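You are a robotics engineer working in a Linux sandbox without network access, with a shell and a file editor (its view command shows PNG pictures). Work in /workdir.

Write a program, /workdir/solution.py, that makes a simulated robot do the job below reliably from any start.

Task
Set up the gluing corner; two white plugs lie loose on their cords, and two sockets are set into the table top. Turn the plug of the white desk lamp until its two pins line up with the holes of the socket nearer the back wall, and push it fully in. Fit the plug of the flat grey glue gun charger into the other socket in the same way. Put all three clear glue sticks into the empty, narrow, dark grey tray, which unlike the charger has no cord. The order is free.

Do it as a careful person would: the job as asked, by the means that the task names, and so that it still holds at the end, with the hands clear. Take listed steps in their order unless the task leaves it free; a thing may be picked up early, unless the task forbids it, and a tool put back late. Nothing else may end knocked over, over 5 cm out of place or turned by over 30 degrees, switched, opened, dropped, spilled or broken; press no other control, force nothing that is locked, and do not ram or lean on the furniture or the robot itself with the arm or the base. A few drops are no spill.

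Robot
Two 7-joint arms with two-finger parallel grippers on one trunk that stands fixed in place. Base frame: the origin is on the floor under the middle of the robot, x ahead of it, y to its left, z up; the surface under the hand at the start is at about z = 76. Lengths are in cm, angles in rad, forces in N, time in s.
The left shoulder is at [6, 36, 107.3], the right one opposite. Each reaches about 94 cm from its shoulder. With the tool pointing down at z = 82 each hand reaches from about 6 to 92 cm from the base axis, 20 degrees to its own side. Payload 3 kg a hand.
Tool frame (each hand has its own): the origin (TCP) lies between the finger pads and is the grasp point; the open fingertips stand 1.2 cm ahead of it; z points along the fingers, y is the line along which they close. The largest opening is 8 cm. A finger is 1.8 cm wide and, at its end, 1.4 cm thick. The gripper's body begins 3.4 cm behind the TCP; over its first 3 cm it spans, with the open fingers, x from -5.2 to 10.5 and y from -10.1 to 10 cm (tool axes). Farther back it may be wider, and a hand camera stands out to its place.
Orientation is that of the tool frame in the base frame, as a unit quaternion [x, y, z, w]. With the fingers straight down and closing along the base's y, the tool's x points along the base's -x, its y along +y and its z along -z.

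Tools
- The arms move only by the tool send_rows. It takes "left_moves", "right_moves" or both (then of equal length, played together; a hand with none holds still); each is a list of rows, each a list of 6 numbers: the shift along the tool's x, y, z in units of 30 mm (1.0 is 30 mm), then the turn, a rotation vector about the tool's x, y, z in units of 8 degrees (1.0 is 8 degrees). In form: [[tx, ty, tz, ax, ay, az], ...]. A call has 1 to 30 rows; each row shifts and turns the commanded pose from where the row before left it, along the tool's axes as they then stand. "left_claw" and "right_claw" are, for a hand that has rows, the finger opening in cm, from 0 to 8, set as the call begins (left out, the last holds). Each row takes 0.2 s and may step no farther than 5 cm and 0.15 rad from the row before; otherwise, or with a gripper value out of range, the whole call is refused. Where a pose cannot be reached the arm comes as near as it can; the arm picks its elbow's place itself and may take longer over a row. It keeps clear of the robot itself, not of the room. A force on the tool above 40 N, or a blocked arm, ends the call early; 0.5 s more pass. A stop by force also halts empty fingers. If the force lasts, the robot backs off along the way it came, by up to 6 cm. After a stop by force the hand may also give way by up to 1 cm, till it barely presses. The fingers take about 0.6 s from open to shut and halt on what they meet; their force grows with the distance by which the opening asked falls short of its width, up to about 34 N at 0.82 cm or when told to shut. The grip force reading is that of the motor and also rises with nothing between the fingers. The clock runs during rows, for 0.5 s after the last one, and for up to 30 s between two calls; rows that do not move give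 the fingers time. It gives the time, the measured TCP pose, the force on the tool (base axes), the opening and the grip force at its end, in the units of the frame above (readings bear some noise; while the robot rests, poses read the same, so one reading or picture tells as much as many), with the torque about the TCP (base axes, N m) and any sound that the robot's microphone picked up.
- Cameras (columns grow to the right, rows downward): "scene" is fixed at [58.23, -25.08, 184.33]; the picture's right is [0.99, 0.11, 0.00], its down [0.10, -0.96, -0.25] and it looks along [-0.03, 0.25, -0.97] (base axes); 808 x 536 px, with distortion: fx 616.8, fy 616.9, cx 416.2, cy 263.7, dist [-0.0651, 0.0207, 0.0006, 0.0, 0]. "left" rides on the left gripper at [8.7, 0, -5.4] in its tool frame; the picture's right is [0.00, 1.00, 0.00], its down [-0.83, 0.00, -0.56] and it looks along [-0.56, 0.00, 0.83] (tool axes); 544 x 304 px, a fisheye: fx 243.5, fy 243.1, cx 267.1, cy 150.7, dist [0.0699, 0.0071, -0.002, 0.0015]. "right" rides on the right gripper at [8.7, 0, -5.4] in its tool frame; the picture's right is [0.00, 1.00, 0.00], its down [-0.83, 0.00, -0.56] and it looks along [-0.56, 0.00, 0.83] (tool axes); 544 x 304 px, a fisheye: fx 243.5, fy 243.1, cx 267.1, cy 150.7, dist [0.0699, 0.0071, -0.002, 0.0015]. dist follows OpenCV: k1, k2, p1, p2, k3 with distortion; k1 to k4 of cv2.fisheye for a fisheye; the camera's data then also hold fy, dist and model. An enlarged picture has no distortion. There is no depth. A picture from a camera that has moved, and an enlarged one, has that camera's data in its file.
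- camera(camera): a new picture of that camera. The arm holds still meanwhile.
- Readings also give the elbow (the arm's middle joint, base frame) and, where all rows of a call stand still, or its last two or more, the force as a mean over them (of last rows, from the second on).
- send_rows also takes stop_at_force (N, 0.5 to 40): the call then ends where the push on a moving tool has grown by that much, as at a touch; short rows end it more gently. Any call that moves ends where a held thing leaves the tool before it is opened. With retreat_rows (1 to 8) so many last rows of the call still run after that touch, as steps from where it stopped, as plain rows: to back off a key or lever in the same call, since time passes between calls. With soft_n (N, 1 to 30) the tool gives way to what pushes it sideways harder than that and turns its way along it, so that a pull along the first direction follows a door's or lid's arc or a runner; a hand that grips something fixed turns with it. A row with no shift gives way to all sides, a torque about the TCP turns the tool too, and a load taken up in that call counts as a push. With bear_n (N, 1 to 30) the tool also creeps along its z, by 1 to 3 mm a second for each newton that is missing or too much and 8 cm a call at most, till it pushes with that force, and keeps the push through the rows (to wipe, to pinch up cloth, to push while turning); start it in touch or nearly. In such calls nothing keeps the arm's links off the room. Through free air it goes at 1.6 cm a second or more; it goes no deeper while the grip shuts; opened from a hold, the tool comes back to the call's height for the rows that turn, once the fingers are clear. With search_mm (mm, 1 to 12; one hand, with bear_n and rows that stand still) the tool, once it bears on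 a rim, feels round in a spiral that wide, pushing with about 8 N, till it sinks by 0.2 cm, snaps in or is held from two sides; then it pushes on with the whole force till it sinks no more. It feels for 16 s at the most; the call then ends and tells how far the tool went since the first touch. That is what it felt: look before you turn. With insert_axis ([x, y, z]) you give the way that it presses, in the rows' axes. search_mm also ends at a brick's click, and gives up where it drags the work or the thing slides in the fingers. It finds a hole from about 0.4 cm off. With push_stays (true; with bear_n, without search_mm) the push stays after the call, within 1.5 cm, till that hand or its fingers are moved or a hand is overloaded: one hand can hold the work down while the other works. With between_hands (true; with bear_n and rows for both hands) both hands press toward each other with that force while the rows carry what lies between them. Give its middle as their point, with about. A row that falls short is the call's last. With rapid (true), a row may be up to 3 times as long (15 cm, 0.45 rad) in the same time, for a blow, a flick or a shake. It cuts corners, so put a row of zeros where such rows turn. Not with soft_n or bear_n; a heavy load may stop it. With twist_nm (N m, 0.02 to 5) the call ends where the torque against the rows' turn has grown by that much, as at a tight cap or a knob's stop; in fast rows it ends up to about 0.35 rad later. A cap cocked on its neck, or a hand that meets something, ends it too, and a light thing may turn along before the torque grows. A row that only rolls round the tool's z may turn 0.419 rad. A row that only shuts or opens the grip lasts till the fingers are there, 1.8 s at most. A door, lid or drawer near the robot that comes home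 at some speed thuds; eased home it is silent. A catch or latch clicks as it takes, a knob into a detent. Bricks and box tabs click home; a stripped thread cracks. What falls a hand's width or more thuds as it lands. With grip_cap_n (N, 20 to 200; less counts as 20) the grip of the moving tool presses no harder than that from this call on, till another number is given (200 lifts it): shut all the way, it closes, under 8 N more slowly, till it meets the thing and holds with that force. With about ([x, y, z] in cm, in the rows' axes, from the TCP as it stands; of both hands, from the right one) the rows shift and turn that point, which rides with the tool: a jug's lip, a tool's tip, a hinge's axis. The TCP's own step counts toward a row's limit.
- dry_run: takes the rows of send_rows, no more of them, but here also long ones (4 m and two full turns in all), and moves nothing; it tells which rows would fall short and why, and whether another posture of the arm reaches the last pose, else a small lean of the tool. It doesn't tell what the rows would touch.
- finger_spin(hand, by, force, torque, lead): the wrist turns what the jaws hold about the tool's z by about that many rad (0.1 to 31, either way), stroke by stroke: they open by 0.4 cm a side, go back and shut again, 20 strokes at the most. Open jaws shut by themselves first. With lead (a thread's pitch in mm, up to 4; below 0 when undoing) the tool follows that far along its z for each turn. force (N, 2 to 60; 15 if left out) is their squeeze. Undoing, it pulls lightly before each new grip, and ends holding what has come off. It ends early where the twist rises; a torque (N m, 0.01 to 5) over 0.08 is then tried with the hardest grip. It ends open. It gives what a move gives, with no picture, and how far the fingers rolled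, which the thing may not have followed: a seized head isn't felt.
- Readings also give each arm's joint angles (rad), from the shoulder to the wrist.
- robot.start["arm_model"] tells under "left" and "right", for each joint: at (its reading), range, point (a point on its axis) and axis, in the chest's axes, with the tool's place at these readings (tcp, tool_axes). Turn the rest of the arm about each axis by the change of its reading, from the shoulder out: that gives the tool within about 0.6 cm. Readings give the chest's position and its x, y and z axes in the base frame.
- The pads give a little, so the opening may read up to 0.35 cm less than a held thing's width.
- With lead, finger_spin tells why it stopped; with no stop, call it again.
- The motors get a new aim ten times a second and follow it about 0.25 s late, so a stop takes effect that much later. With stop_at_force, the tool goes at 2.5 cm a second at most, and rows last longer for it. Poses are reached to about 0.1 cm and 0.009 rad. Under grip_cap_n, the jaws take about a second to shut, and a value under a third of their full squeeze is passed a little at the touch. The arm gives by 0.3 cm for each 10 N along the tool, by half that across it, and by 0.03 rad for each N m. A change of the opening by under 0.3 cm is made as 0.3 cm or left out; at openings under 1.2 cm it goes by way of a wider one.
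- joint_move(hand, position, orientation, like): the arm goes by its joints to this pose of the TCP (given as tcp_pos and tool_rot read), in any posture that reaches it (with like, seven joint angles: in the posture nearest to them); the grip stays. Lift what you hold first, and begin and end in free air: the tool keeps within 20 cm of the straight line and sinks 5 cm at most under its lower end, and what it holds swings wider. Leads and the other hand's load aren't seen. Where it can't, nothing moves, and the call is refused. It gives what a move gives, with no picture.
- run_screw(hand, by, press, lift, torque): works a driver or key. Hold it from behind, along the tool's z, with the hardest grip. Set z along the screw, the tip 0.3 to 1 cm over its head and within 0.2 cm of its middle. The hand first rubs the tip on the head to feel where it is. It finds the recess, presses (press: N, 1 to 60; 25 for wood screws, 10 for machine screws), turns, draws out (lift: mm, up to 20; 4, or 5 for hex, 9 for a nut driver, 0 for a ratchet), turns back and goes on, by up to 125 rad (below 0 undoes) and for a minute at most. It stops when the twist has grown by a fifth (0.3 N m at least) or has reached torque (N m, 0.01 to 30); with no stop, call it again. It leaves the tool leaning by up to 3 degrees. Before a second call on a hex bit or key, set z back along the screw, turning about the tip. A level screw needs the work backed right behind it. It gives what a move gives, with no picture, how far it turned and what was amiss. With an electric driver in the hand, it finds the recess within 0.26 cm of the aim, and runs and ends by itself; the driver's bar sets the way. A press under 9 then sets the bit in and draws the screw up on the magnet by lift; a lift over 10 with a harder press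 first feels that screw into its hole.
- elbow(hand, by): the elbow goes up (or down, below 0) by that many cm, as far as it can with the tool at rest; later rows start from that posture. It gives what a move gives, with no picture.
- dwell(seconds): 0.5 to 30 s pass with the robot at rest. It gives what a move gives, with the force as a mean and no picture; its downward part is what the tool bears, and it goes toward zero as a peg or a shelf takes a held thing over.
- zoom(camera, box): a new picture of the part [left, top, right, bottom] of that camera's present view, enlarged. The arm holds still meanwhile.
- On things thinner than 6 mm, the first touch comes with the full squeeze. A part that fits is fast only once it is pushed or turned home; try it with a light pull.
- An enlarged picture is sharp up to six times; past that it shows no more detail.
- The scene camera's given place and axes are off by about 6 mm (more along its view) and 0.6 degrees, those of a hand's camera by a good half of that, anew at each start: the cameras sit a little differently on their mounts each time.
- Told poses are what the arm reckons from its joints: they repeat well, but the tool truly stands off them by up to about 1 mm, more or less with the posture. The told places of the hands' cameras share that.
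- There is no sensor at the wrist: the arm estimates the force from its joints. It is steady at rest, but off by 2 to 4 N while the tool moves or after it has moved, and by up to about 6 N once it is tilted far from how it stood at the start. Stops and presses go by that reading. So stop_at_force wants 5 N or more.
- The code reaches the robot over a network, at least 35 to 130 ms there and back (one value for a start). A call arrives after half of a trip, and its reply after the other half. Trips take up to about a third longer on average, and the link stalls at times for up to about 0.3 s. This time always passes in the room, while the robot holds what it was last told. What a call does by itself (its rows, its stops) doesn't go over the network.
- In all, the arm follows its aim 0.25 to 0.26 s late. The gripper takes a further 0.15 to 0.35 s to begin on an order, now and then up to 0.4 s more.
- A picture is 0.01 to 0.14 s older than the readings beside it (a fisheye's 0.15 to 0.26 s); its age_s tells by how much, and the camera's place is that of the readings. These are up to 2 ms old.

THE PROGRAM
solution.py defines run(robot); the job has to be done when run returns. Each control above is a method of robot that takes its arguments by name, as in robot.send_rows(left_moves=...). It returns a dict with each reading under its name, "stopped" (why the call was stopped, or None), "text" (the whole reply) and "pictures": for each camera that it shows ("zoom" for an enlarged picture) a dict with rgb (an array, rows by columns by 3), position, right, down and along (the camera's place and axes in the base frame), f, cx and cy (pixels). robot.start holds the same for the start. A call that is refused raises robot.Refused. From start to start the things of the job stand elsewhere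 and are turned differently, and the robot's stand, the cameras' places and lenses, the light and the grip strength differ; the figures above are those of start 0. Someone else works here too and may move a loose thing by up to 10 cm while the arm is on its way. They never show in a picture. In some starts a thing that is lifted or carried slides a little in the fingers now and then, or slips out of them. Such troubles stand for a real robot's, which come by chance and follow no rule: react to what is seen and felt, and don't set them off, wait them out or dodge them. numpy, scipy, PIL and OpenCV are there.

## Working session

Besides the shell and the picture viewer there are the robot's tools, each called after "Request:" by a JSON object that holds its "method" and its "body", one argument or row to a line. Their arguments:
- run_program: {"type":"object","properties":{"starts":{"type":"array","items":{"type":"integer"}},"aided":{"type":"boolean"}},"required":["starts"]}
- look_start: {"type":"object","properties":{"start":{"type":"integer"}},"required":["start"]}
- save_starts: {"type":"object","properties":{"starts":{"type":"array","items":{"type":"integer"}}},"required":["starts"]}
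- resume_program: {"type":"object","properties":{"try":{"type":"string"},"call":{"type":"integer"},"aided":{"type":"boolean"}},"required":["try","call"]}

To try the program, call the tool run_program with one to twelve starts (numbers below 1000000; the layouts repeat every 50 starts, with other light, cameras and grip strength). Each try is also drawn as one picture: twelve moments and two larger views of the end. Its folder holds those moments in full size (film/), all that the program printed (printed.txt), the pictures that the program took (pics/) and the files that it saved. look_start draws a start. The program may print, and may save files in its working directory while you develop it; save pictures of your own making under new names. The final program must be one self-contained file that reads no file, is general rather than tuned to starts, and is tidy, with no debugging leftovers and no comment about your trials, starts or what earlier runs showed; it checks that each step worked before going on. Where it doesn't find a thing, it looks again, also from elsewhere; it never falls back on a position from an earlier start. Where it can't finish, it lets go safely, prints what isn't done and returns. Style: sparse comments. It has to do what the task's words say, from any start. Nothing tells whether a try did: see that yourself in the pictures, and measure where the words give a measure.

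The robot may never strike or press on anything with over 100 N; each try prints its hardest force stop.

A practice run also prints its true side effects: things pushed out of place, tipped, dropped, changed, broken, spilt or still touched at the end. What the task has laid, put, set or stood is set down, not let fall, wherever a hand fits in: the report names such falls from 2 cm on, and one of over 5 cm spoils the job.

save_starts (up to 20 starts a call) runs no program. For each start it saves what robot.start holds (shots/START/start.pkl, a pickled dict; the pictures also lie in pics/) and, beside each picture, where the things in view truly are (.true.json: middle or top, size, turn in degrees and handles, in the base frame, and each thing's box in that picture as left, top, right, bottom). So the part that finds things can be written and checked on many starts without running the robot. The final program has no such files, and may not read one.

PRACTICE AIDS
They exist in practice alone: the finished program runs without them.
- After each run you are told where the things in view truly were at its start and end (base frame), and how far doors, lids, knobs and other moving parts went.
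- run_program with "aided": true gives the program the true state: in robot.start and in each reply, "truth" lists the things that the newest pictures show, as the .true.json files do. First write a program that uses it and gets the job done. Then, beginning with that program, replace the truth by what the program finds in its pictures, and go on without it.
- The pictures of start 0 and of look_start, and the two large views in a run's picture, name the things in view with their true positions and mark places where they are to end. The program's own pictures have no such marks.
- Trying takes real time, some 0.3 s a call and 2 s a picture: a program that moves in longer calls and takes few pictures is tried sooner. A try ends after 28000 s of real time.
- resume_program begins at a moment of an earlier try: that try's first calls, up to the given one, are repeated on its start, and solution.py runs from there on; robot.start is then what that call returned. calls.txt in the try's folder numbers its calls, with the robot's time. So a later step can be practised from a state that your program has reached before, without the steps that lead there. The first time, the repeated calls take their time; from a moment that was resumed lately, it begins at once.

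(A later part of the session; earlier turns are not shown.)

Request:
{"method": "run_program", "body": {
  "starts": [738,739,740,741,742,743,744,745,746,747,748,749]
}}

```text
start 738: the program ran to its end; ended at 290 s after 158 calls; force stops 0; side effects: none; picture: runs/093_start738/film.png
truly, at the start (base frame, cm): glue gun charger plug middle [84.0, -14.4, 78.1], turned 97.0 degrees; socket middle [74.7, -25.7, 75.8], turned -129.0 degrees; craft lamp plug middle [86.9, -6.8, 78.1], turned 37.0 degrees; socket middle [90.0, -37.9, 75.8], turned -129.0 degrees; hot glue stick middle [65.7, 24.1, 76.3], turned -175.0 degrees; glue stick tray top [62.8, 9.6, 76.2], turned 51.0 degrees; hot glue stick middle [52.7, -11.5, 76.3], turned 10.0 degrees; hot glue stick middle [53.5, 28.9, 76.3], turned -158.0 degrees; glue stick tray middle [62.8, 9.6, 76.9], turned 51.0 degrees; polishing cloth middle [50.3, -52.5, 88.3], its own corners [[48.5, -34.3, 88.3], [32.6, -53.5, 88.3], [51.9, -69.8, 88.3], [67.8, -50.6, 88.4]], 100% lying open; silicone glue mat middle [88.5, 17.8, 76.1], turned -126.0 degrees; glue gun switch middle [87.9, 50.2, 89.1], slid to 0.0 (shut 0.0, open 0.7); glue gun trigger middle [86.7, 48.7, 83.6], slid to -0.0 (shut 0.0, open 0.8); cordless glue gun middle [85.6, 47.3, 82.4], turned -129.0 degrees; spray paint button middle [74.4, -54.9, 104.4], slid to -0.0 (shut 0.0, open 0.2); glue gun charger middle [96.1, 3.7, 77.0], turned -117.0 degrees
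truly, at the end (base frame, cm): glue gun charger plug middle [74.7, -25.7, 77.2], turned -129.0 degrees; socket middle [74.7, -25.7, 75.8], turned -129.0 degrees; craft lamp plug middle [89.9, -37.9, 77.2], turned 51.0 degrees; socket middle [90.0, -37.9, 75.8], turned -129.0 degrees; hot glue stick middle [61.1, 11.1, 76.6], turned -130.0 degrees; glue stick tray top [62.7, 9.7, 76.2], turned 51.0 degrees; hot glue stick middle [62.6, 9.8, 76.5], turned 51.0 degrees; hot glue stick middle [63.3, 9.2, 76.6], turned -129.0 degrees; polishing cloth middle [50.3, -52.5, 88.3], its own corners [[48.5, -34.3, 88.3], [32.6, -53.5, 88.3], [51.9, -69.8, 88.3], [67.8, -50.6, 88.4]], 100% lying open; spray bottle trigger middle [67.2, -62.4, 110.5], turned to -0.0 degrees (shut 0.0, open 20.0); spray paint button middle [74.4, -54.9, 104.4], slid to -0.0 (shut 0.0, open 0.2); spray bottle middle [64.9, -65.2, 101.5], turned -129.0 degrees; silver spray paint middle [74.4, -54.9, 95.8], turned -129.0 degrees
truly, parts that move: glue gun switch slides from 0 (shut) to 7 (open) mm: 0 at the start, 0 to 0 on the way, 0 at the end; glue gun trigger slides from 0 (shut) to 8 (open) mm: -0 at the start, -0 to -0 on the way, -0 at the end; spray paint button slides from 0 (shut) to 2 (open) mm: -0 at the start, -0 to -0 on the way, -0 at the end; spray bottle trigger turns from 0 (shut) to 20 (open) degrees: -0 at the start, -0 to -0 on the way, -0 at the end; second left findings cabinet drawer slides from 0 (shut) to 125 (open) mm: 0 at the start, 0 to 0 on the way, 0 at the end; top craft chest drawer slides from 0 (shut) to 343 (open) mm: 0 at the start, 0 to 0 on the way, 0 at the end; top left findings cabinet drawer slides from 0 (shut) to 125 (open) mm: 0 at the start, 0 to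 0 on the way, 0 at the end; lamp key slides from 0 (shut) to 2 (open) mm: -0 at the start, -0 to -0 on the way, -0 at the end

start 739: the program ran to its end; ended at 626 s after 302 calls; force stops 0; side effects: none; picture: runs/093_start739/film.png
truly, at the start (base frame, cm): glue gun charger plug middle [74.1, -3.1, 78.1], turned 97.0 degrees; socket middle [72.2, -23.2, 75.8], turned -92.0 degrees; craft lamp plug middle [82.2, -24.2, 78.2], turned -123.0 degrees; socket middle [91.7, -23.9, 75.8], turned -92.0 degrees; hot glue stick middle [28.2, 24.6, 76.3], turned -165.0 degrees; glue stick tray top [31.5, 15.8, 76.2], turned -10.0 degrees; hot glue stick middle [39.8, -11.4, 76.3], turned -30.0 degrees; hot glue stick middle [26.7, 5.5, 76.3], turned 152.0 degrees; silicone glue mat middle [57.5, 20.0, 76.1], turned -90.0 degrees; glue gun switch middle [37.9, 45.8, 89.1], slid to 0.0 (shut 0.0, open 0.7); glue stick tray middle [31.5, 15.8, 76.9], turned -10.0 degrees; cordless glue gun middle [37.7, 42.0, 82.4], turned -92.0 degrees; lamp arm middle [84.9, 23.0, 117.2], turned to -60.0 degrees (shut -60.0, open 60.0)
truly, at the end (base frame, cm): glue gun charger plug middle [72.3, -23.2, 77.2], turned -92.0 degrees; socket middle [72.2, -23.2, 75.8], turned -92.0 degrees; craft lamp plug middle [91.7, -23.9, 77.2], turned 88.0 degrees; socket middle [91.7, -23.9, 75.8], turned -92.0 degrees; hot glue stick middle [31.5, 15.4, 76.5], turned 170.0 degrees; glue stick tray top [31.5, 15.9, 76.2], turned -11.0 degrees; hot glue stick middle [31.5, 16.2, 76.6], turned -10.0 degrees; hot glue stick middle [31.9, 17.4, 76.6], turned 169.0 degrees; glue gun switch middle [37.9, 45.8, 89.1], slid to 0.0 (shut 0.0, open 0.7); cordless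 glue gun middle [37.7, 42.0, 82.4], turned -92.0 degrees; jewelled butterfly candle holder middle [60.1, 54.6, 77.8], turned 152.0 degrees; polishing cloth middle [68.5, -59.2, 88.3], its own corners [[56.2, -45.7, 88.3], [54.9, -70.6, 88.3], [80.0, -72.2, 88.3], [81.4, -47.3, 88.4]], 100% lying open; large rhinestone sheet middle [59.1, 64.4, 76.0], turned -75.0 degrees; tweezers middle [55.6, 72.5, 76.5], turned 5.0 degrees; tweezers leg middle [54.9, 72.9, 76.4], turned to -0.0 degrees (shut 0.0, open 4.0); wax gem picker middle [57.0, 76.0, 76.3], turned -6.0 degrees
truly, parts that move: glue gun switch slides from 0 (shut) to 7 (open) mm: 0 at the start, 0 to 0 on the way, 0 at the end; lamp arm turns from -60 (shut) to 60 (open) degrees: -60 at the start, -60 to -60 on the way, -60 at the end; spray paint button slides from 0 (shut) to 2 (open) mm: -0 at the start, -0 to -0 on the way, -0 at the end; tweezers leg turns from 0 (shut) to 4 (open) degrees: -0 at the start, -0 to -0 on the way, -0 at the end; lamp key slides from 0 (shut) to 2 (open) mm: -0 at the start, -0 to -0 on the way, -0 at the end
Setback (sticks): the glue stick is not where it was
Setback (lamp): the plug does not go fully in
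Setback (lamp): the plug is not where it was

start 740: the program ran to its end; ended at 307 s after 172 calls; force stops 0; side effects: none; picture: runs/093_start740/film.png
truly, at the start (base frame, cm): glue gun charger plug middle [50.2, -21.8, 78.1], turned -143.0 degrees; socket middle [75.1, -21.1, 75.8], turned -90.0 degrees; craft lamp plug middle [79.6, -14.2, 78.1], turned -129.0 degrees; socket middle [94.6, -21.0, 75.8], turned -90.0 degrees; hot glue stick middle [44.3, 6.0, 76.3], turned -2.0 degrees; glue stick tray top [46.0, -4.9, 76.2], turned 35.0 degrees; hot glue stick middle [26.8, -6.0, 76.3], turned -44.0 degrees; hot glue stick middle [33.0, 5.0, 76.3], turned 49.0 degrees; glue stick tray middle [46.0, -4.9, 76.9], turned 35.0 degrees; glue gun charger middle [60.8, -3.0, 77.0], turned -147.0 degrees; silicone glue mat middle [58.4, 21.3, 76.1], turned -87.0 degrees; glue gun charger cord middle [50.8, -13.6, 76.9]; polishing cloth middle [73.1, -57.3, 88.3], its own corners [[60.1, -44.3, 88.3], [59.9, -69.2, 88.3], [85.2, -69.7, 88.3], [85.4, -44.8, 88.4]], 100% lying open; spray paint button middle [93.3, -44.0, 104.4], slid to -0.0 (shut 0.0, open 0.2); silver spray paint middle [93.3, -44.0, 95.8], turned -90.0 degrees; spray bottle trigger middle [92.4, -54.3, 110.5], turned to -0.0 degrees (shut 0.0, open 20.0)
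truly, at the end (base frame, cm): glue gun charger plug middle [75.1, -21.1, 77.2], turned -89.0 degrees; socket middle [75.1, -21.1, 75.8], turned -90.0 degrees; craft lamp plug middle [94.6, -21.0, 77.2], turned -89.0 degrees; socket middle [94.6, -21.0, 75.8], turned -90.0 degrees; hot glue stick middle [46.1, -5.0, 76.6], turned 32.0 degrees; glue stick tray top [45.9, -4.8, 76.2], turned 34.0 degrees; hot glue stick middle [46.9, -6.8, 76.6], turned 34.0 degrees; hot glue stick middle [44.6, -3.0, 76.6], turned 34.0 degrees; glue gun switch middle [37.6, 46.2, 89.1], slid to 0.0 (shut 0.0, open 0.7); glue gun trigger middle [37.6, 44.3, 83.6], slid to -0.0 (shut 0.0, open 0.8); cordless glue gun middle [37.6, 42.4, 82.4], turned -90.0 degrees; three-stone rhinestone strip middle [52.0, 61.0, 76.1], turned -143.0 degrees; jewelled butterfly candle holder middle [59.4, 56.1, 77.8], turned 154.0 degrees; four-stone rhinestone strip middle [54.5, 63.8, 76.1], turned 106.0 degrees; four-stone rhinestone strip middle [55.0, 64.1, 76.1], turned 108.0 degrees; four-stone rhinestone strip middle [55.6, 64.2, 76.1], turned 106.0 degrees
truly, parts that move: spray paint button slides from 0 (shut) to 2 (open) mm: -0 at the start, -0 to -0 on the way, -0 at the end; spray bottle trigger turns from 0 (shut) to 20 (open) degrees: -0 at the start, -0 to -0 on the way, -0 at the end; lamp key slides from 0 (shut) to 2 (open) mm: -0 at the start, -0 to -0 on the way, -0 at the end; glue gun trigger slides from 0 (shut) to 8 (open) mm: -0 at the start, -0 to -0 on the way, -0 at the end; glue gun switch slides from 0 (shut) to 7 (open) mm: 0 at the start, 0 to 0 on the way, 0 at the end

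start 741: the program ran to its end; ended at 335 s after 166 calls; force stops 0; side effects: none; picture: runs/093_start741/film.png
truly, at the start (base frame, cm): glue gun charger plug middle [37.6, -17.0, 78.1], turned 144.0 degrees; socket middle [67.8, -34.1, 75.8], turned -129.0 degrees; craft lamp plug middle [79.6, -38.2, 78.1], turned -125.0 degrees; socket middle [83.0, -46.2, 75.8], turned -129.0 degrees; hot glue stick middle [62.2, 11.4, 76.3], turned -85.0 degrees; glue stick tray top [55.7, -1.5, 76.2], turned 100.0 degrees; hot glue stick middle [42.1, -11.5, 76.3], turned 113.0 degrees; hot glue stick middle [59.0, 23.5, 76.3], turned 54.0 degrees; glue stick tray middle [55.7, -1.5, 76.9], turned 100.0 degrees; polishing cloth middle [43.4, -60.8, 88.3], its own corners [[41.5, -42.6, 88.3], [25.6, -61.9, 88.3], [44.9, -78.1, 88.3], [60.8, -58.9, 88.4]], 100% lying open; glue gun charger cord middle [42.7, -16.8, 77.1]; glue gun charger middle [54.5, -22.4, 77.0], turned 153.0 degrees; spray paint button middle [67.5, -63.3, 104.4], slid to -0.0 (shut 0.0, open 0.2); silver spray paint middle [67.5, -63.3, 95.8], turned -129.0 degrees; silicone glue mat middle [81.6, 9.4, 76.1], turned -126.0 degrees; spray bottle trigger middle [60.2, -70.7, 110.5], turned to -0.0 degrees (shut 0.0, open 20.0)
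truly, at the end (base frame, cm): glue gun charger plug middle [67.8, -34.1, 77.2], turned -129.0 degrees; socket middle [67.8, -34.1, 75.8], turned -129.0 degrees; craft lamp plug middle [83.0, -46.2, 77.2], turned -129.0 degrees; socket middle [83.0, -46.2, 75.8], turned -129.0 degrees; hot glue stick middle [56.6, -1.4, 76.5], turned -82.0 degrees; glue stick tray top [55.9, -1.5, 76.2], turned 100.0 degrees; hot glue stick middle [55.8, -1.5, 76.6], turned 98.0 degrees; hot glue stick middle [53.7, -1.7, 76.6], turned 100.0 degrees; polishing cloth middle [43.4, -60.8, 88.3], its own corners [[41.5, -42.6, 88.3], [25.6, -61.9, 88.3], [44.9, -78.1, 88.3], [60.8, -58.9, 88.4]], 100% lying open; spray bottle trigger middle [60.2, -70.7, 110.5], turned to -0.0 degrees (shut 0.0, open 20.0); spray paint button middle [67.5, -63.3, 104.4], slid to -0.0 (shut 0.0, open 0.2); spray bottle middle [57.9, -73.6, 101.5], turned -129.0 degrees; silver spray paint middle [67.5, -63.3, 95.8], turned -129.0 degrees; acrylic ice crystal middle [46.5, -88.2, 104.5], turned -164.0 degrees; thread spool middle [46.6, -88.1, 98.6], turned 31.0 degrees; second left findings cabinet drawer middle [48.8, -89.9, 105.5], slid to 0.0 (shut 0.0, open 12.5)
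truly, parts that move: spray paint button slides from 0 (shut) to 2 (open) mm: -0 at the start, -0 to -0 on the way, -0 at the end; spray bottle trigger turns from 0 (shut) to 20 (open) degrees: -0 at the start, -0 to -0 on the way, -0 at the end; lamp key slides from 0 (shut) to 2 (open) mm: -0 at the start, -0 to -0 on the way, -0 at the end; second left findings cabinet drawer slides from 0 (shut) to 125 (open) mm: 0 at the start, 0 to 0 on the way, 0 at the end; glue gun trigger slides from 0 (shut) to 8 (open) mm: -0 at the start, -0 to -0 on the way, -0 at the end; glue gun switch slides from 0 (shut) to 7 (open) mm: 0 at the start, 0 to 0 on the way, 0 at the end; top craft chest drawer slides from 0 (shut) to 343 (open) mm: 0 at the start, 0 to 0 on the way, 0 at the end; top left findings cabinet drawer slides from 0 (shut) to 125 (open) mm: 0 at the start, 0 to 0 on the way, 0 at the end
Setback (sticks): the fingers came down on something

start 742: the program ran to its end; ended at 280 s after 172 calls; force stops 0; side effects: none; picture: runs/093_start742/film.png
truly, at the start (base frame, cm): glue gun charger plug middle [73.6, -12.2, 78.1], turned -44.0 degrees; socket middle [74.5, -20.7, 75.8], turned -94.0 degrees; craft lamp plug middle [77.8, 0.5, 78.1], turned 76.0 degrees; socket middle [93.9, -22.0, 75.8], turned -94.0 degrees; hot glue stick middle [40.5, 24.2, 76.3], turned -83.0 degrees; glue stick tray top [39.1, 1.0, 76.2], turned -81.0 degrees; hot glue stick middle [51.2, -13.7, 76.3], turned -113.0 degrees; hot glue stick middle [30.0, 1.8, 76.3], turned -117.0 degrees; glue gun charger cord middle [65.9, -11.9, 76.9]; polishing cloth middle [69.7, -56.6, 88.3], its own corners [[57.8, -42.7, 88.3], [55.7, -67.5, 88.3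], [80.9, -69.9, 88.3], [82.9, -45.1, 88.4]], 100% lying open; silicone glue mat middle [61.0, 22.9, 76.1], turned -91.0 degrees; spray paint button middle [90.9, -44.8, 104.4], slid to -0.0 (shut 0.0, open 0.2); silver spray paint middle [90.9, -44.8, 95.8], turned -94.0 degrees; glue gun charger middle [56.1, -1.0, 77.0], turned -62.0 degrees; lamp arm middle [88.4, 25.2, 117.2], turned to -60.0 degrees (shut -60.0, open 60.0); glue stick tray middle [39.1, 1.0, 76.9], turned -81.0 degrees
truly, at the end (base frame, cm): glue gun charger plug middle [74.5, -20.7, 77.2], turned -94.0 degrees; socket middle [74.5, -20.7, 75.8], turned -94.0 degrees; craft lamp plug middle [93.9, -22.0, 77.2], turned 86.0 degrees; socket middle [93.9, -22.0, 75.8], turned -94.0 degrees; hot glue stick middle [39.6, 1.1, 76.6], turned -81.0 degrees; glue stick tray top [38.9, 0.9, 76.2], turned -81.0 degrees; hot glue stick middle [36.7, 1.0, 76.6], turned -80.0 degrees; hot glue stick middle [38.0, 0.6, 76.6], turned -75.0 degrees; glue gun switch middle [42.1, 49.3, 89.1], slid to 0.0 (shut 0.0, open 0.7); cordless glue gun middle [41.8, 45.5, 82.4], turned -94.0 degrees; polishing cloth middle [69.7, -56.6, 88.3], its own corners [[57.8, -42.7, 88.3], [55.7, -67.5, 88.3], [80.9, -69.9, 88.3], [82.9, -45.1, 88.4]], 100% lying open; jewelled butterfly candle holder middle [64.6, 57.5, 77.8], turned 150.0 degrees; large rhinestone sheet middle [63.9, 67.3, 76.0], turned -76.0 degrees; silicone glue mat middle [61.0, 22.9, 76.1], turned -91.0 degrees; tweezers middle [60.6, 75.4, 76.5], turned 3.0 degrees
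truly, parts that move: spray paint button slides from 0 (shut) to 2 (open) mm: -0 at the start, -0 to -0 on the way, -0 at the end; lamp arm turns from -60 (shut) to 60 (open) degrees: -60 at the start, -60 to -60 on the way, -60 at the end; lamp key slides from 0 (shut) to 2 (open) mm: -0 at the start, -0 to -0 on the way, -0 at the end; glue gun switch slides from 0 (shut) to 7 (open) mm: 0 at the start, 0 to 0 on the way, 0 at the end

start 743: the program ran to its end; ended at 549 s after 256 calls; force stops 6, the hardest at 57 N; side effects: gun dock tipped; task lamp tipped; lamp arm is still touched; gun dock cord is still touched; picture: runs/093_start743/film.png
truly, at the start (base frame, cm): glue gun charger plug middle [83.9, -17.1, 78.1], turned 15.0 degrees; socket middle [76.0, -23.4, 75.8], turned -96.0 degrees; craft lamp plug middle [79.7, -10.5, 78.1], turned -1.0 degrees; socket middle [95.4, -25.6, 75.8], turned -96.0 degrees; hot glue stick middle [36.6, 29.9, 76.3], turned 62.0 degrees; glue stick tray top [45.1, -3.0, 76.2], turned 14.0 degrees; hot glue stick middle [48.6, -24.3, 76.3], turned 84.0 degrees; hot glue stick middle [33.5, 4.4, 76.3], turned -103.0 degrees; silicone glue mat middle [64.6, 20.7, 76.1], turned -94.0 degrees; glue stick tray middle [45.1, -3.0, 76.9], turned 14.0 degrees; glue gun switch middle [46.9, 47.9, 89.1], slid to 0.0 (shut 0.0, open 0.7); cordless glue gun middle [46.4, 44.1, 82.4], turned -96.0 degrees; polishing cloth middle [69.6, -59.1, 88.3], its own corners [[58.3, -44.6, 88.3], [55.1, -69.4, 88.3], [80.1, -72.9, 88.3], [83.3, -48.2, 88.4]], 100% lying open; glue gun charger middle [83.2, -3.0, 77.0], turned -85.0 degrees; glue gun charger cord middle [86.3, -16.4, 79.5]; craft lamp cord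 middle [87.2, -14.5, 79.1]
truly, at the end (base frame, cm): glue gun charger plug middle [76.0, -23.5, 77.2], turned -96.0 degrees; socket middle [76.0, -23.4, 75.8], turned -96.0 degrees; craft lamp plug middle [68.4, -29.6, 53.4], turned 39.0 degrees; socket middle [95.4, -25.6, 75.8], turned -96.0 degrees; hot glue stick middle [41.7, -1.3, 76.3], turned 5.0 degrees; glue stick tray top [45.8, -5.0, 76.2], turned 3.0 degrees; hot glue stick middle [45.7, -3.4, 76.6], turned 9.0 degrees; hot glue stick middle [45.7, -4.7, 76.6], turned -175.0 degrees; glue gun charger cord middle [67.1, -26.7, 79.3]; craft lamp middle [43.1, -32.2, 73.1], turned -21.0 degrees; glue gun charger middle [63.8, -33.1, 67.8], turned 84.0 degrees; craft lamp cord middle [65.2, -29.6, 65.8]; silicone glue mat middle [64.1, 22.6, 76.1], turned -91.0 degrees; polishing cloth middle [69.6, -59.1, 88.3], its own corners [[58.3, -44.6, 88.3], [55.1, -69.4, 88.3], [80.1, -72.9, 88.3], [83.3, -48.2, 88.4]], 100% lying open; glue gun switch middle [46.9, 47.9, 89.1], slid to 0.0 (shut 0.0, open 0.7); silver spray paint middle [91.3, -48.3, 95.8], turned -96.0 degrees
truly, parts that move: glue gun switch slides from 0 (shut) to 7 (open) mm: 0 at the start, 0 to 0 on the way, 0 at the end; spray paint button slides from 0 (shut) to 2 (open) mm: -0 at the start, -0 to -0 on the way, -0 at the end; glue gun trigger slides from 0 (shut) to 8 (open) mm: -0 at the start, -0 to -0 on the way, -0 at the end; lamp key slides from 0 (shut) to 2 (open) mm: -0 at the start, -0 to -0 on the way, -0 at the end; lamp arm turns from -60 (shut) to 60 (open) degrees: -36.2 at the start, -60 to -36.2 on the way, -60 at the end
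Setback (sticks): the thing slipped out
Setback (sticks): the glue stick is not in the fingers
Setback (sticks): the glue stick is not where it was
Setback (sticks): the glue stick is not where it was
Setback (sticks): the glue stick is not in the fingers
Giving up: the arm is caught on something
Not done: the lamp's plug is not in its socket
Not done: not all glue sticks are in the tray

start 744: the program ran to its end; ended at 470 s after 259 calls; force stops 0; side effects: none; picture: runs/093_start744/film.png
truly, at the start (base frame, cm): glue gun charger plug middle [65.0, -15.7, 78.1], turned 150.0 degrees; socket middle [73.6, -34.4, 75.8], turned -132.0 degrees; craft lamp plug middle [95.0, -37.6, 78.1], turned 152.0 degrees; socket middle [88.1, -47.4, 75.8], turned -132.0 degrees; hot glue stick middle [68.5, 32.4, 76.3], turned 175.0 degrees; glue stick tray top [66.5, 1.8, 76.2], turned -18.0 degrees; hot glue stick middle [44.9, 5.6, 76.3], turned 114.0 degrees; hot glue stick middle [63.0, 17.5, 76.3], turned 135.0 degrees; glue stick tray middle [66.5, 1.8, 76.9], turned -18.0 degrees; polishing cloth middle [47.7, -59.8, 88.3], its own corners [[46.9, -41.5, 88.3], [30.0, -59.9, 88.3], [48.4, -77.2, 88.3], [65.2, -58.8, 88.4]], 100% lying open; glue gun charger cord middle [69.4, -9.2, 77.7]; silver spray paint middle [71.7, -63.5, 95.8], turned -132.0 degrees; spray paint button middle [71.7, -63.5, 104.4], slid to -0.0 (shut 0.0, open 0.2); glue gun charger middle [75.5, -0.6, 78.3], turned -152.0 degrees; spray bottle trigger middle [64.1, -70.6, 110.5], turned to -0.0 degrees (shut 0.0, open 20.0); spray bottle middle [61.6, -73.3, 101.5], turned -132.0 degrees
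truly, at the end (base frame, cm): glue gun charger plug middle [73.6, -34.4, 77.2], turned -132.0 degrees; socket middle [73.6, -34.4, 75.8], turned -132.0 degrees; craft lamp plug middle [88.1, -47.4, 77.2], turned 48.0 degrees; socket middle [88.1, -47.4, 75.8], turned -132.0 degrees; hot glue stick middle [67.7, 4.1, 76.6], turned 157.0 degrees; glue stick tray top [66.3, 2.4, 76.2], turned -20.0 degrees; hot glue stick middle [66.8, 3.5, 76.6], turned 158.0 degrees; hot glue stick middle [66.5, 2.1, 76.6], turned 161.0 degrees; polishing cloth middle [47.7, -59.8, 88.3], its own corners [[46.9, -41.5, 88.3], [30.0, -59.9, 88.3], [48.4, -77.2, 88.3], [65.2, -58.8, 88.4]], 100% lying open; spray bottle trigger middle [64.1, -70.6, 110.5], turned to -0.0 degrees (shut 0.0, open 20.0); spray bottle middle [61.6, -73.3, 101.5], turned -132.0 degrees; spray paint button middle [71.7, -63.5, 104.4], slid to -0.0 (shut 0.0, open 0.2); silver spray paint middle [71.7, -63.5, 95.8], turned -132.0 degrees; acrylic ice crystal middle [49.4, -87.3, 104.5], turned -168.0 degrees; thread spool middle [49.5, -87.3, 98.6], turned 28.0 degrees; top craft chest drawer middle [36.7, -75.2, 74.9], slid to 0.0 (shut 0.0, open 34.3)
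truly, parts that move: spray paint button slides from 0 (shut) to 2 (open) mm: -0 at the start, -0 to -0 on the way, -0 at the end; spray bottle trigger turns from 0 (shut) to 20 (open) degrees: -0 at the start, -0 to -0 on the way, -0 at the end; top craft chest drawer slides from 0 (shut) to 343 (open) mm: 0 at the start, 0 to 0 on the way, 0 at the end; glue gun trigger slides from 0 (shut) to 8 (open) mm: -0 at the start, -0 to -0 on the way, -0 at the end; glue gun switch slides from 0 (shut) to 7 (open) mm: 0 at the start, 0 to 0 on the way, 0 at the end; lamp key slides from 0 (shut) to 2 (open) mm: -0 at the start, -0 to -0 on the way, -0 at the end
Setback (charger): the thing slipped out

start 745: the program ran to its end; ended at 726 s after 361 calls; force stops 0; side effects: none; picture: runs/093_start745/film.png
truly, at the start (base frame, cm): glue gun charger plug middle [73.8, -46.8, 78.1], turned 30.0 degrees; socket middle [67.0, -41.7, 75.8], turned -131.0 degrees; craft lamp plug middle [92.2, -46.8, 78.1], turned -62.0 degrees; socket middle [81.7, -54.4, 75.8], turned -131.0 degrees; hot glue stick middle [66.3, 18.4, 76.3], turned 131.0 degrees; glue stick tray top [56.9, -7.4, 76.2], turned 174.0 degrees; hot glue stick middle [49.9, -20.9, 76.3], turned -69.0 degrees; hot glue stick middle [47.8, -1.0, 76.3], turned 51.0 degrees; polishing cloth middle [41.6, -67.5, 88.3], its own corners [[40.4, -49.2, 88.3], [23.8, -67.9, 88.3], [42.5, -84.9, 88.3], [59.1, -66.3, 88.4]], 100% lying open; glue stick tray middle [56.9, -7.4, 76.9], turned 174.0 degrees; spray paint button middle [65.6, -70.8, 104.4], slid to -0.0 (shut 0.0, open 0.2); silver spray paint middle [65.6, -70.8, 95.8], turned -131.0 degrees; spray bottle trigger middle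 [58.1, -78.0, 110.5], turned to -0.0 degrees (shut 0.0, open 20.0); glue gun charger middle [69.6, -29.2, 77.0], turned -75.0 degrees; spray bottle middle [55.7, -80.8, 101.5], turned -131.0 degrees; glue gun charger cord middle [74.4, -43.9, 77.3]
truly, at the end (base frame, cm): glue gun charger plug middle [67.0, -41.7, 77.2], turned -131.0 degrees; socket middle [67.0, -41.7, 75.8], turned -131.0 degrees; craft lamp plug middle [81.7, -54.4, 77.2], turned 49.0 degrees; socket middle [81.7, -54.4, 75.8], turned -131.0 degrees; hot glue stick middle [57.0, -8.3, 76.6], turned 174.0 degrees; glue stick tray top [56.9, -7.6, 76.2], turned 174.0 degrees; hot glue stick middle [57.2, -5.4, 76.6], turned -6.0 degrees; hot glue stick middle [56.8, -7.2, 76.6], turned -5.0 degrees; polishing cloth middle [41.6, -67.5, 88.3], its own corners [[40.4, -49.2, 88.3], [23.8, -67.9, 88.3], [42.5, -84.9, 88.3], [59.1, -66.3, 88.4]], 100% lying open; spray paint button middle [65.6, -70.8, 104.4], slid to -0.0 (shut 0.0, open 0.2); spray bottle trigger middle [58.1, -78.0, 110.5], turned to -0.0 degrees (shut 0.0, open 20.0); silver spray paint middle [65.6, -70.8, 95.8], turned -131.0 degrees; glue gun charger cord middle [61.5, -38.2, 77.2]; spray bottle middle [55.7, -80.8, 101.5], turned -131.0 degrees; glue gun charger middle [62.2, -25.6, 77.0], turned -110.0 degrees
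truly, parts that move: spray paint button slides from 0 (shut) to 2 (open) mm: -0 at the start, -0 to -0 on the way, -0 at the end; spray bottle trigger turns from 0 (shut) to 20 (open) degrees: -0 at the start, -0 to -0 on the way, -0 at the end; lamp key slides from 0 (shut) to 2 (open) mm: -0 at the start, -0 to -0 on the way, -0 at the end; glue gun trigger slides from 0 (shut) to 8 (open) mm: -0 at the start, -0 to -0 on the way, -0 at the end
Setback (lamp): the pins do not find the holes
Setback (charger): the plug does not go fully in

start 746: the program ran to its end; ended at 1221 s after 497 calls; force stops 2, the hardest at 43 N; side effects: none; picture: runs/093_start746/film.png
truly, at the start (base frame, cm): glue gun charger plug middle [57.7, -32.0, 78.1], turned -123.0 degrees; socket middle [76.6, -27.2, 75.8], turned -91.0 degrees; craft lamp plug middle [84.1, -19.8, 78.1], turned 165.0 degrees; socket middle [96.1, -27.4, 75.8], turned -91.0 degrees; hot glue stick middle [39.3, 10.5, 76.3], turned 130.0 degrees; glue stick tray top [43.8, -6.9, 76.2], turned -91.0 degrees; hot glue stick middle [30.6, -28.6, 76.3], turned 48.0 degrees; hot glue stick middle [36.9, -1.5, 76.3], turned -68.0 degrees; silicone glue mat middle [60.6, 15.5, 76.1], turned -88.0 degrees; glue stick tray middle [43.8, -6.9, 76.9], turned -91.0 degrees; glue gun charger middle [63.3, -11.4, 77.0], turned -132.0 degrees; glue gun charger cord middle [56.1, -24.2, 76.9]; polishing cloth middle [73.9, -63.4, 88.3], its own corners [[61.2, -50.2, 88.3], [60.6, -75.1, 88.3], [85.8, -76.0, 88.3], [86.4, -51.1, 88.4]], 100% lying open; cordless glue gun middle [40.2, 36.9, 82.4], turned -91.0 degrees; lamp arm middle [87.9, 19.3, 117.2], turned to -60.0 degrees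 (shut -60.0, open 60.0); lamp key middle [88.5, -2.3, 78.0], slid to -0.0 (shut 0.0, open 0.2)
truly, at the end (base frame, cm): glue gun charger plug middle [76.6, -27.2, 77.2], turned -91.0 degrees; socket middle [76.6, -27.2, 75.8], turned -91.0 degrees; craft lamp plug middle [96.1, -27.4, 77.2], turned -91.0 degrees; socket middle [96.1, -27.4, 75.8], turned -91.0 degrees; hot glue stick middle [44.5, -7.1, 76.6], turned 94.0 degrees; glue stick tray top [44.1, -6.9, 76.2], turned -90.0 degrees; hot glue stick middle [42.5, -6.9, 76.6], turned 91.0 degrees; hot glue stick middle [43.3, -7.0, 76.6], turned -90.0 degrees; cordless glue gun middle [40.2, 36.9, 82.4], turned -91.0 degrees; three-stone rhinestone strip middle [54.9, 55.2, 76.1], turned -144.0 degrees; jewelled butterfly candle holder middle [62.2, 50.2, 77.8], turned 153.0 degrees; four-stone rhinestone strip middle [57.4, 58.0, 76.1], turned 105.0 degrees; three-stone rhinestone strip middle [56.9, 59.8, 76.1], turned 112.0 degrees; four-stone rhinestone strip middle [58.0, 58.3, 76.1], turned 107.0 degrees; four-stone rhinestone strip middle [58.5, 58.4, 76.1], turned 105.0 degrees; four-stone rhinestone strip middle [59.5, 58.9, 76.1], turned 102.0 degrees
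truly, parts that move: lamp arm turns from -60 (shut) to 60 (open) degrees: -60 at the start, -60 to -60 on the way, -60 at the end; lamp key slides from 0 (shut) to 2 (open) mm: -0 at the start, -0 to -0 on the way, -0 at the end; spray paint button slides from 0 (shut) to 2 (open) mm: -0 at the start, -0 to -0 on the way, -0 at the end; glue gun switch slides from 0 (shut) to 7 (open) mm: 0 at the start, 0 to 0 on the way, 0 at the end
Setback (lamp): the plug came out of the holes
Setback (lamp): the plug is not squarely in the fingers
Setback (lamp): the plug is not squarely in the fingers

start 747: the program ran to its end; ended at 305 s after 167 calls; force stops 0; side effects: none; picture: runs/093_start747/film.png
truly, at the start (base frame, cm): glue gun charger plug middle [69.1, -19.1, 78.1], turned 30.0 degrees; socket middle [71.4, -29.8, 75.8], turned -95.0 degrees; craft lamp plug middle [85.5, -19.1, 78.1], turned -15.0 degrees; socket middle [90.8, -31.7, 75.8], turned -95.0 degrees; hot glue stick middle [32.7, 29.7, 76.3], turned -61.0 degrees; glue stick tray top [30.2, 13.0, 76.2], turned -48.0 degrees; hot glue stick middle [29.2, -17.5, 76.3], turned 167.0 degrees; hot glue stick middle [44.7, -2.7, 76.3], turned 43.0 degrees; silicone glue mat middle [59.2, 14.1, 76.1], turned -93.0 degrees; glue gun charger middle [60.2, -10.6, 77.0], turned -95.0 degrees; glue stick tray middle [30.2, 13.0, 76.9], turned -48.0 degrees; glue gun charger cord middle [66.5, -21.6, 76.9]; glue gun trigger middle [40.8, 39.1, 83.6], slid to -0.0 (shut 0.0, open 0.8); lamp arm middle [86.6, 15.6, 117.2], turned to -60.0 degrees (shut -60.0, open 60.0); cordless glue gun middle [40.6, 37.2, 82.4], turned -95.0 degrees; plain butterfly candle holder middle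 [88.6, 13.8, 81.4], turned -103.0 degrees
truly, at the end (base frame, cm): glue gun charger plug middle [71.4, -29.8, 77.2], turned -95.0 degrees; socket middle [71.4, -29.8, 75.8], turned -95.0 degrees; craft lamp plug middle [90.8, -31.6, 77.2], turned 85.0 degrees; socket middle [90.8, -31.7, 75.8], turned -95.0 degrees; hot glue stick middle [30.5, 12.9, 76.6], turned -51.0 degrees; glue stick tray top [30.3, 13.1, 76.2], turned -48.0 degrees; hot glue stick middle [31.1, 13.4, 76.6], turned 129.0 degrees; hot glue stick middle [28.8, 11.9, 76.6], turned 130.0 degrees; glue gun trigger middle [40.8, 39.1, 83.6], slid to -0.0 (shut 0.0, open 0.8); cordless glue gun middle [40.6, 37.2, 82.4], turned -95.0 degrees; three-stone rhinestone strip middle [56.9, 54.2, 76.1], turned -149.0 degrees; polishing cloth middle [65.7, -65.6, 88.3], its own corners [[54.1, -51.3, 88.3], [51.4, -76.1, 88.3], [76.4, -79.2, 88.3], [79.2, -54.4, 88.4]], 100% lying open; jewelled butterfly candle holder middle [63.7, 48.6, 77.8], turned 149.0 degrees; four-stone rhinestone strip middle [59.7, 56.7, 76.1], turned 100.0 degrees; four-stone rhinestone strip middle [60.2, 57.0, 76.1], turned 102.0 degrees; four-stone rhinestone strip middle [60.8, 57.1, 76.1], turned 100.0 degrees
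truly, parts that move: glue gun trigger slides from 0 (shut) to 8 (open) mm: -0 at the start, -0 to -0 on the way, -0 at the end; lamp arm turns from -60 (shut) to 60 (open) degrees: -60 at the start, -60 to -60 on the way, -60 at the end; spray paint button slides from 0 (shut) to 2 (open) mm: -0 at the start, -0 to -0 on the way, -0 at the end; lamp key slides from 0 (shut) to 2 (open) mm: -0 at the start, -0 to -0 on the way, -0 at the end; glue gun switch slides from 0 (shut) to 7 (open) mm: 0 at the start, 0 to 0 on the way, 0 at the end

start 748: the program ran to its end; ended at 235 s after 125 calls; force stops 1, the hardest at 40 N; side effects: task lamp is still touched; picture: runs/093_start748/film.png
truly, at the start (base frame, cm): glue gun charger plug middle [79.8, -26.4, 77.9], turned 43.0 degrees; socket middle [72.1, -28.6, 75.8], turned -94.0 degrees; craft lamp plug middle [78.2, -35.7, 78.1], turned 81.0 degrees; socket middle [91.6, -30.0, 75.8], turned -94.0 degrees; hot glue stick middle [46.2, 19.8, 76.3], turned -102.0 degrees; glue stick tray top [37.8, -7.9, 76.2], turned 144.0 degrees; hot glue stick middle [51.1, -10.4, 76.3], turned -142.0 degrees; hot glue stick middle [26.0, 2.2, 76.3], turned -24.0 degrees; silicone glue mat middle [58.7, 15.0, 76.1], turned -92.0 degrees; craft lamp middle [68.6, -51.9, 108.2], turned 53.0 degrees; glue gun trigger middle [39.7, 39.4, 83.6], slid to -0.0 (shut 0.0, open 0.8); lamp key middle [72.4, -55.2, 90.4], slid to -0.0 (shut 0.0, open 0.2); cordless glue gun middle [39.5, 37.5, 82.4], turned -94.0 degrees; glue stick tray middle [37.8, -7.9, 76.9], turned 144.0 degrees; plain butterfly candle holder middle [88.1, 15.4, 81.4], turned -102.0 degrees; craft lamp cord middle [79.7,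 -40.5, 83.1]
truly, at the end (base frame, cm): glue gun charger plug middle [79.8, -26.4, 77.9], turned 43.0 degrees; socket middle [72.1, -28.6, 75.8], turned -94.0 degrees; craft lamp plug middle [91.6, -29.9, 77.8], turned 86.0 degrees; socket middle [91.6, -30.0, 75.8], turned -94.0 degrees; hot glue stick middle [38.1, -7.6, 76.6], turned -36.0 degrees; glue stick tray top [37.9, -7.8, 76.2], turned 144.0 degrees; hot glue stick middle [37.3, -8.6, 76.6], turned 143.0 degrees; hot glue stick middle [38.7, -7.0, 76.5], turned -38.0 degrees; craft lamp middle [79.7, -37.7, 107.1], turned 15.0 degrees; craft lamp cord middle [93.8, -35.1, 82.1]; lamp key middle [80.7, -45.5, 90.3], slid to -0.0 (shut 0.0, open 0.2); glue gun charger cord middle [83.4, -24.8, 76.7]; silver spray paint middle [88.5, -52.8, 95.8], turned -94.0 degrees; spray paint button middle [88.5, -52.8, 104.4], slid to -0.0 (shut 0.0, open 0.2); glue gun trigger middle [39.7, 39.4, 83.6], slid to -0.0 (shut 0.0, open 0.8); cordless glue gun middle [39.5, 37.5, 82.4], turned -94.0 degrees
truly, parts that move: glue gun trigger slides from 0 (shut) to 8 (open) mm: -0 at the start, -0 to -0 on the way, -0 at the end; lamp key slides from 0 (shut) to 2 (open) mm: -0 at the start, -0 to -0 on the way, -0 at the end; spray paint button slides from 0 (shut) to 2 (open) mm: -0 at the start, -0 to -0 on the way, -0 at the end; glue gun switch slides from 0 (shut) to 7 (open) mm: 0 at the start, 0 to 0 on the way, 0 at the end; lamp arm turns from -60 (shut) to 60 (open) degrees: -58.2 at the start, -58.2 to -58.2 on the way, -58.2 at the end
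Setback (lamp): the arm met something on its way
Giving up: the arm is caught on something
Not done: the lamp's plug is not in its socket
Not done: the charger's plug is not in its socket

start 749: the program ran to its end; ended at 322 s after 176 calls; force stops 0; side effects: none; picture: runs/093_start749/film.png
truly, at the start (base frame, cm): glue gun charger plug middle [71.0, -11.3, 78.1], turned 175.0 degrees; socket middle [75.9, -18.6, 75.8], turned -86.0 degrees; craft lamp plug middle [76.8, 3.4, 78.0], turned -83.0 degrees; socket middle [95.4, -17.3, 75.8], turned -86.0 degrees; hot glue stick middle [42.0, 2.8, 76.3], turned 12.0 degrees; glue stick tray top [28.6, 16.1, 76.2], turned -93.0 degrees; hot glue stick middle [52.2, -20.8, 76.3], turned 21.0 degrees; hot glue stick middle [44.7, 12.8, 76.3], turned 66.0 degrees; silicone glue mat middle [56.9, 22.9, 76.1], turned -84.0 degrees; glue stick tray middle [28.6, 16.1, 76.9], turned -93.0 degrees; glue gun charger middle [61.8, -1.4, 77.0], turned -86.0 degrees; glue gun charger cord middle [67.0, -7.0, 79.1]; glue gun trigger middle [34.8, 44.6, 83.6], slid to -0.0 (shut 0.0, open 0.8); cordless glue gun middle [34.9, 42.8, 82.4], turned -86.0 degrees; lamp arm middle [83.7, 28.7, 117.2], turned to -60.0 degrees (shut -60.0, open 60.0); craft lamp cord middle [81.0, 0.1, 76.8]
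truly, at the end (base frame, cm): glue gun charger plug middle [75.9, -18.5, 77.2], turned 94.0 degrees; socket middle [75.9, -18.6, 75.8], turned -86.0 degrees; craft lamp plug middle [95.4, -17.3, 77.2], turned 94.0 degrees; socket middle [95.4, -17.3, 75.8], turned -86.0 degrees; hot glue stick middle [29.7, 16.0, 76.5], turned 86.0 degrees; glue stick tray top [29.1, 16.1, 76.2], turned -94.0 degrees; hot glue stick middle [28.0, 16.2, 76.6], turned 87.0 degrees; hot glue stick middle [29.0, 16.2, 76.6], turned 87.0 degrees; glue gun trigger middle [34.8, 44.6, 83.6], slid to -0.0 (shut 0.0, open 0.8); cordless glue gun middle [34.9, 42.8, 82.4], turned -86.0 degrees; jewelled butterfly candle holder middle [55.9, 57.6, 77.8], turned 158.0 degrees; three-stone rhinestone strip middle [48.2, 62.1, 76.1], turned -140.0 degrees; four-stone rhinestone strip middle [51.3, 63.1, 76.1], turned 109.0 degrees; four-stone rhinestone strip middle [50.6, 65.0, 76.1], turned 109.0 degrees; four-stone rhinestone strip middle [51.1, 65.4, 76.1], turned 111.0 degrees; four-stone rhinestone strip middle [51.6, 65.6, 76.1], turned 109.0 degrees
truly, parts that move: glue gun trigger slides from 0 (shut) to 8 (open) mm: -0 at the start, -0 to -0 on the way, -0 at the end; lamp arm turns from -60 (shut) to 60 (open) degrees: -60 at the start, -60 to -60 on the way, -60 at the end; spray paint button slides from 0 (shut) to 2 (open) mm: -0 at the start, -0 to -0 on the way, -0 at the end; lamp key slides from 0 (shut) to 2 (open) mm: -0 at the start, -0 to -0 on the way, -0 at the end; glue gun switch slides from 0 (shut) to 7 (open) mm: 0 at the start, 0 to 0 on the way, 0 at the end
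```

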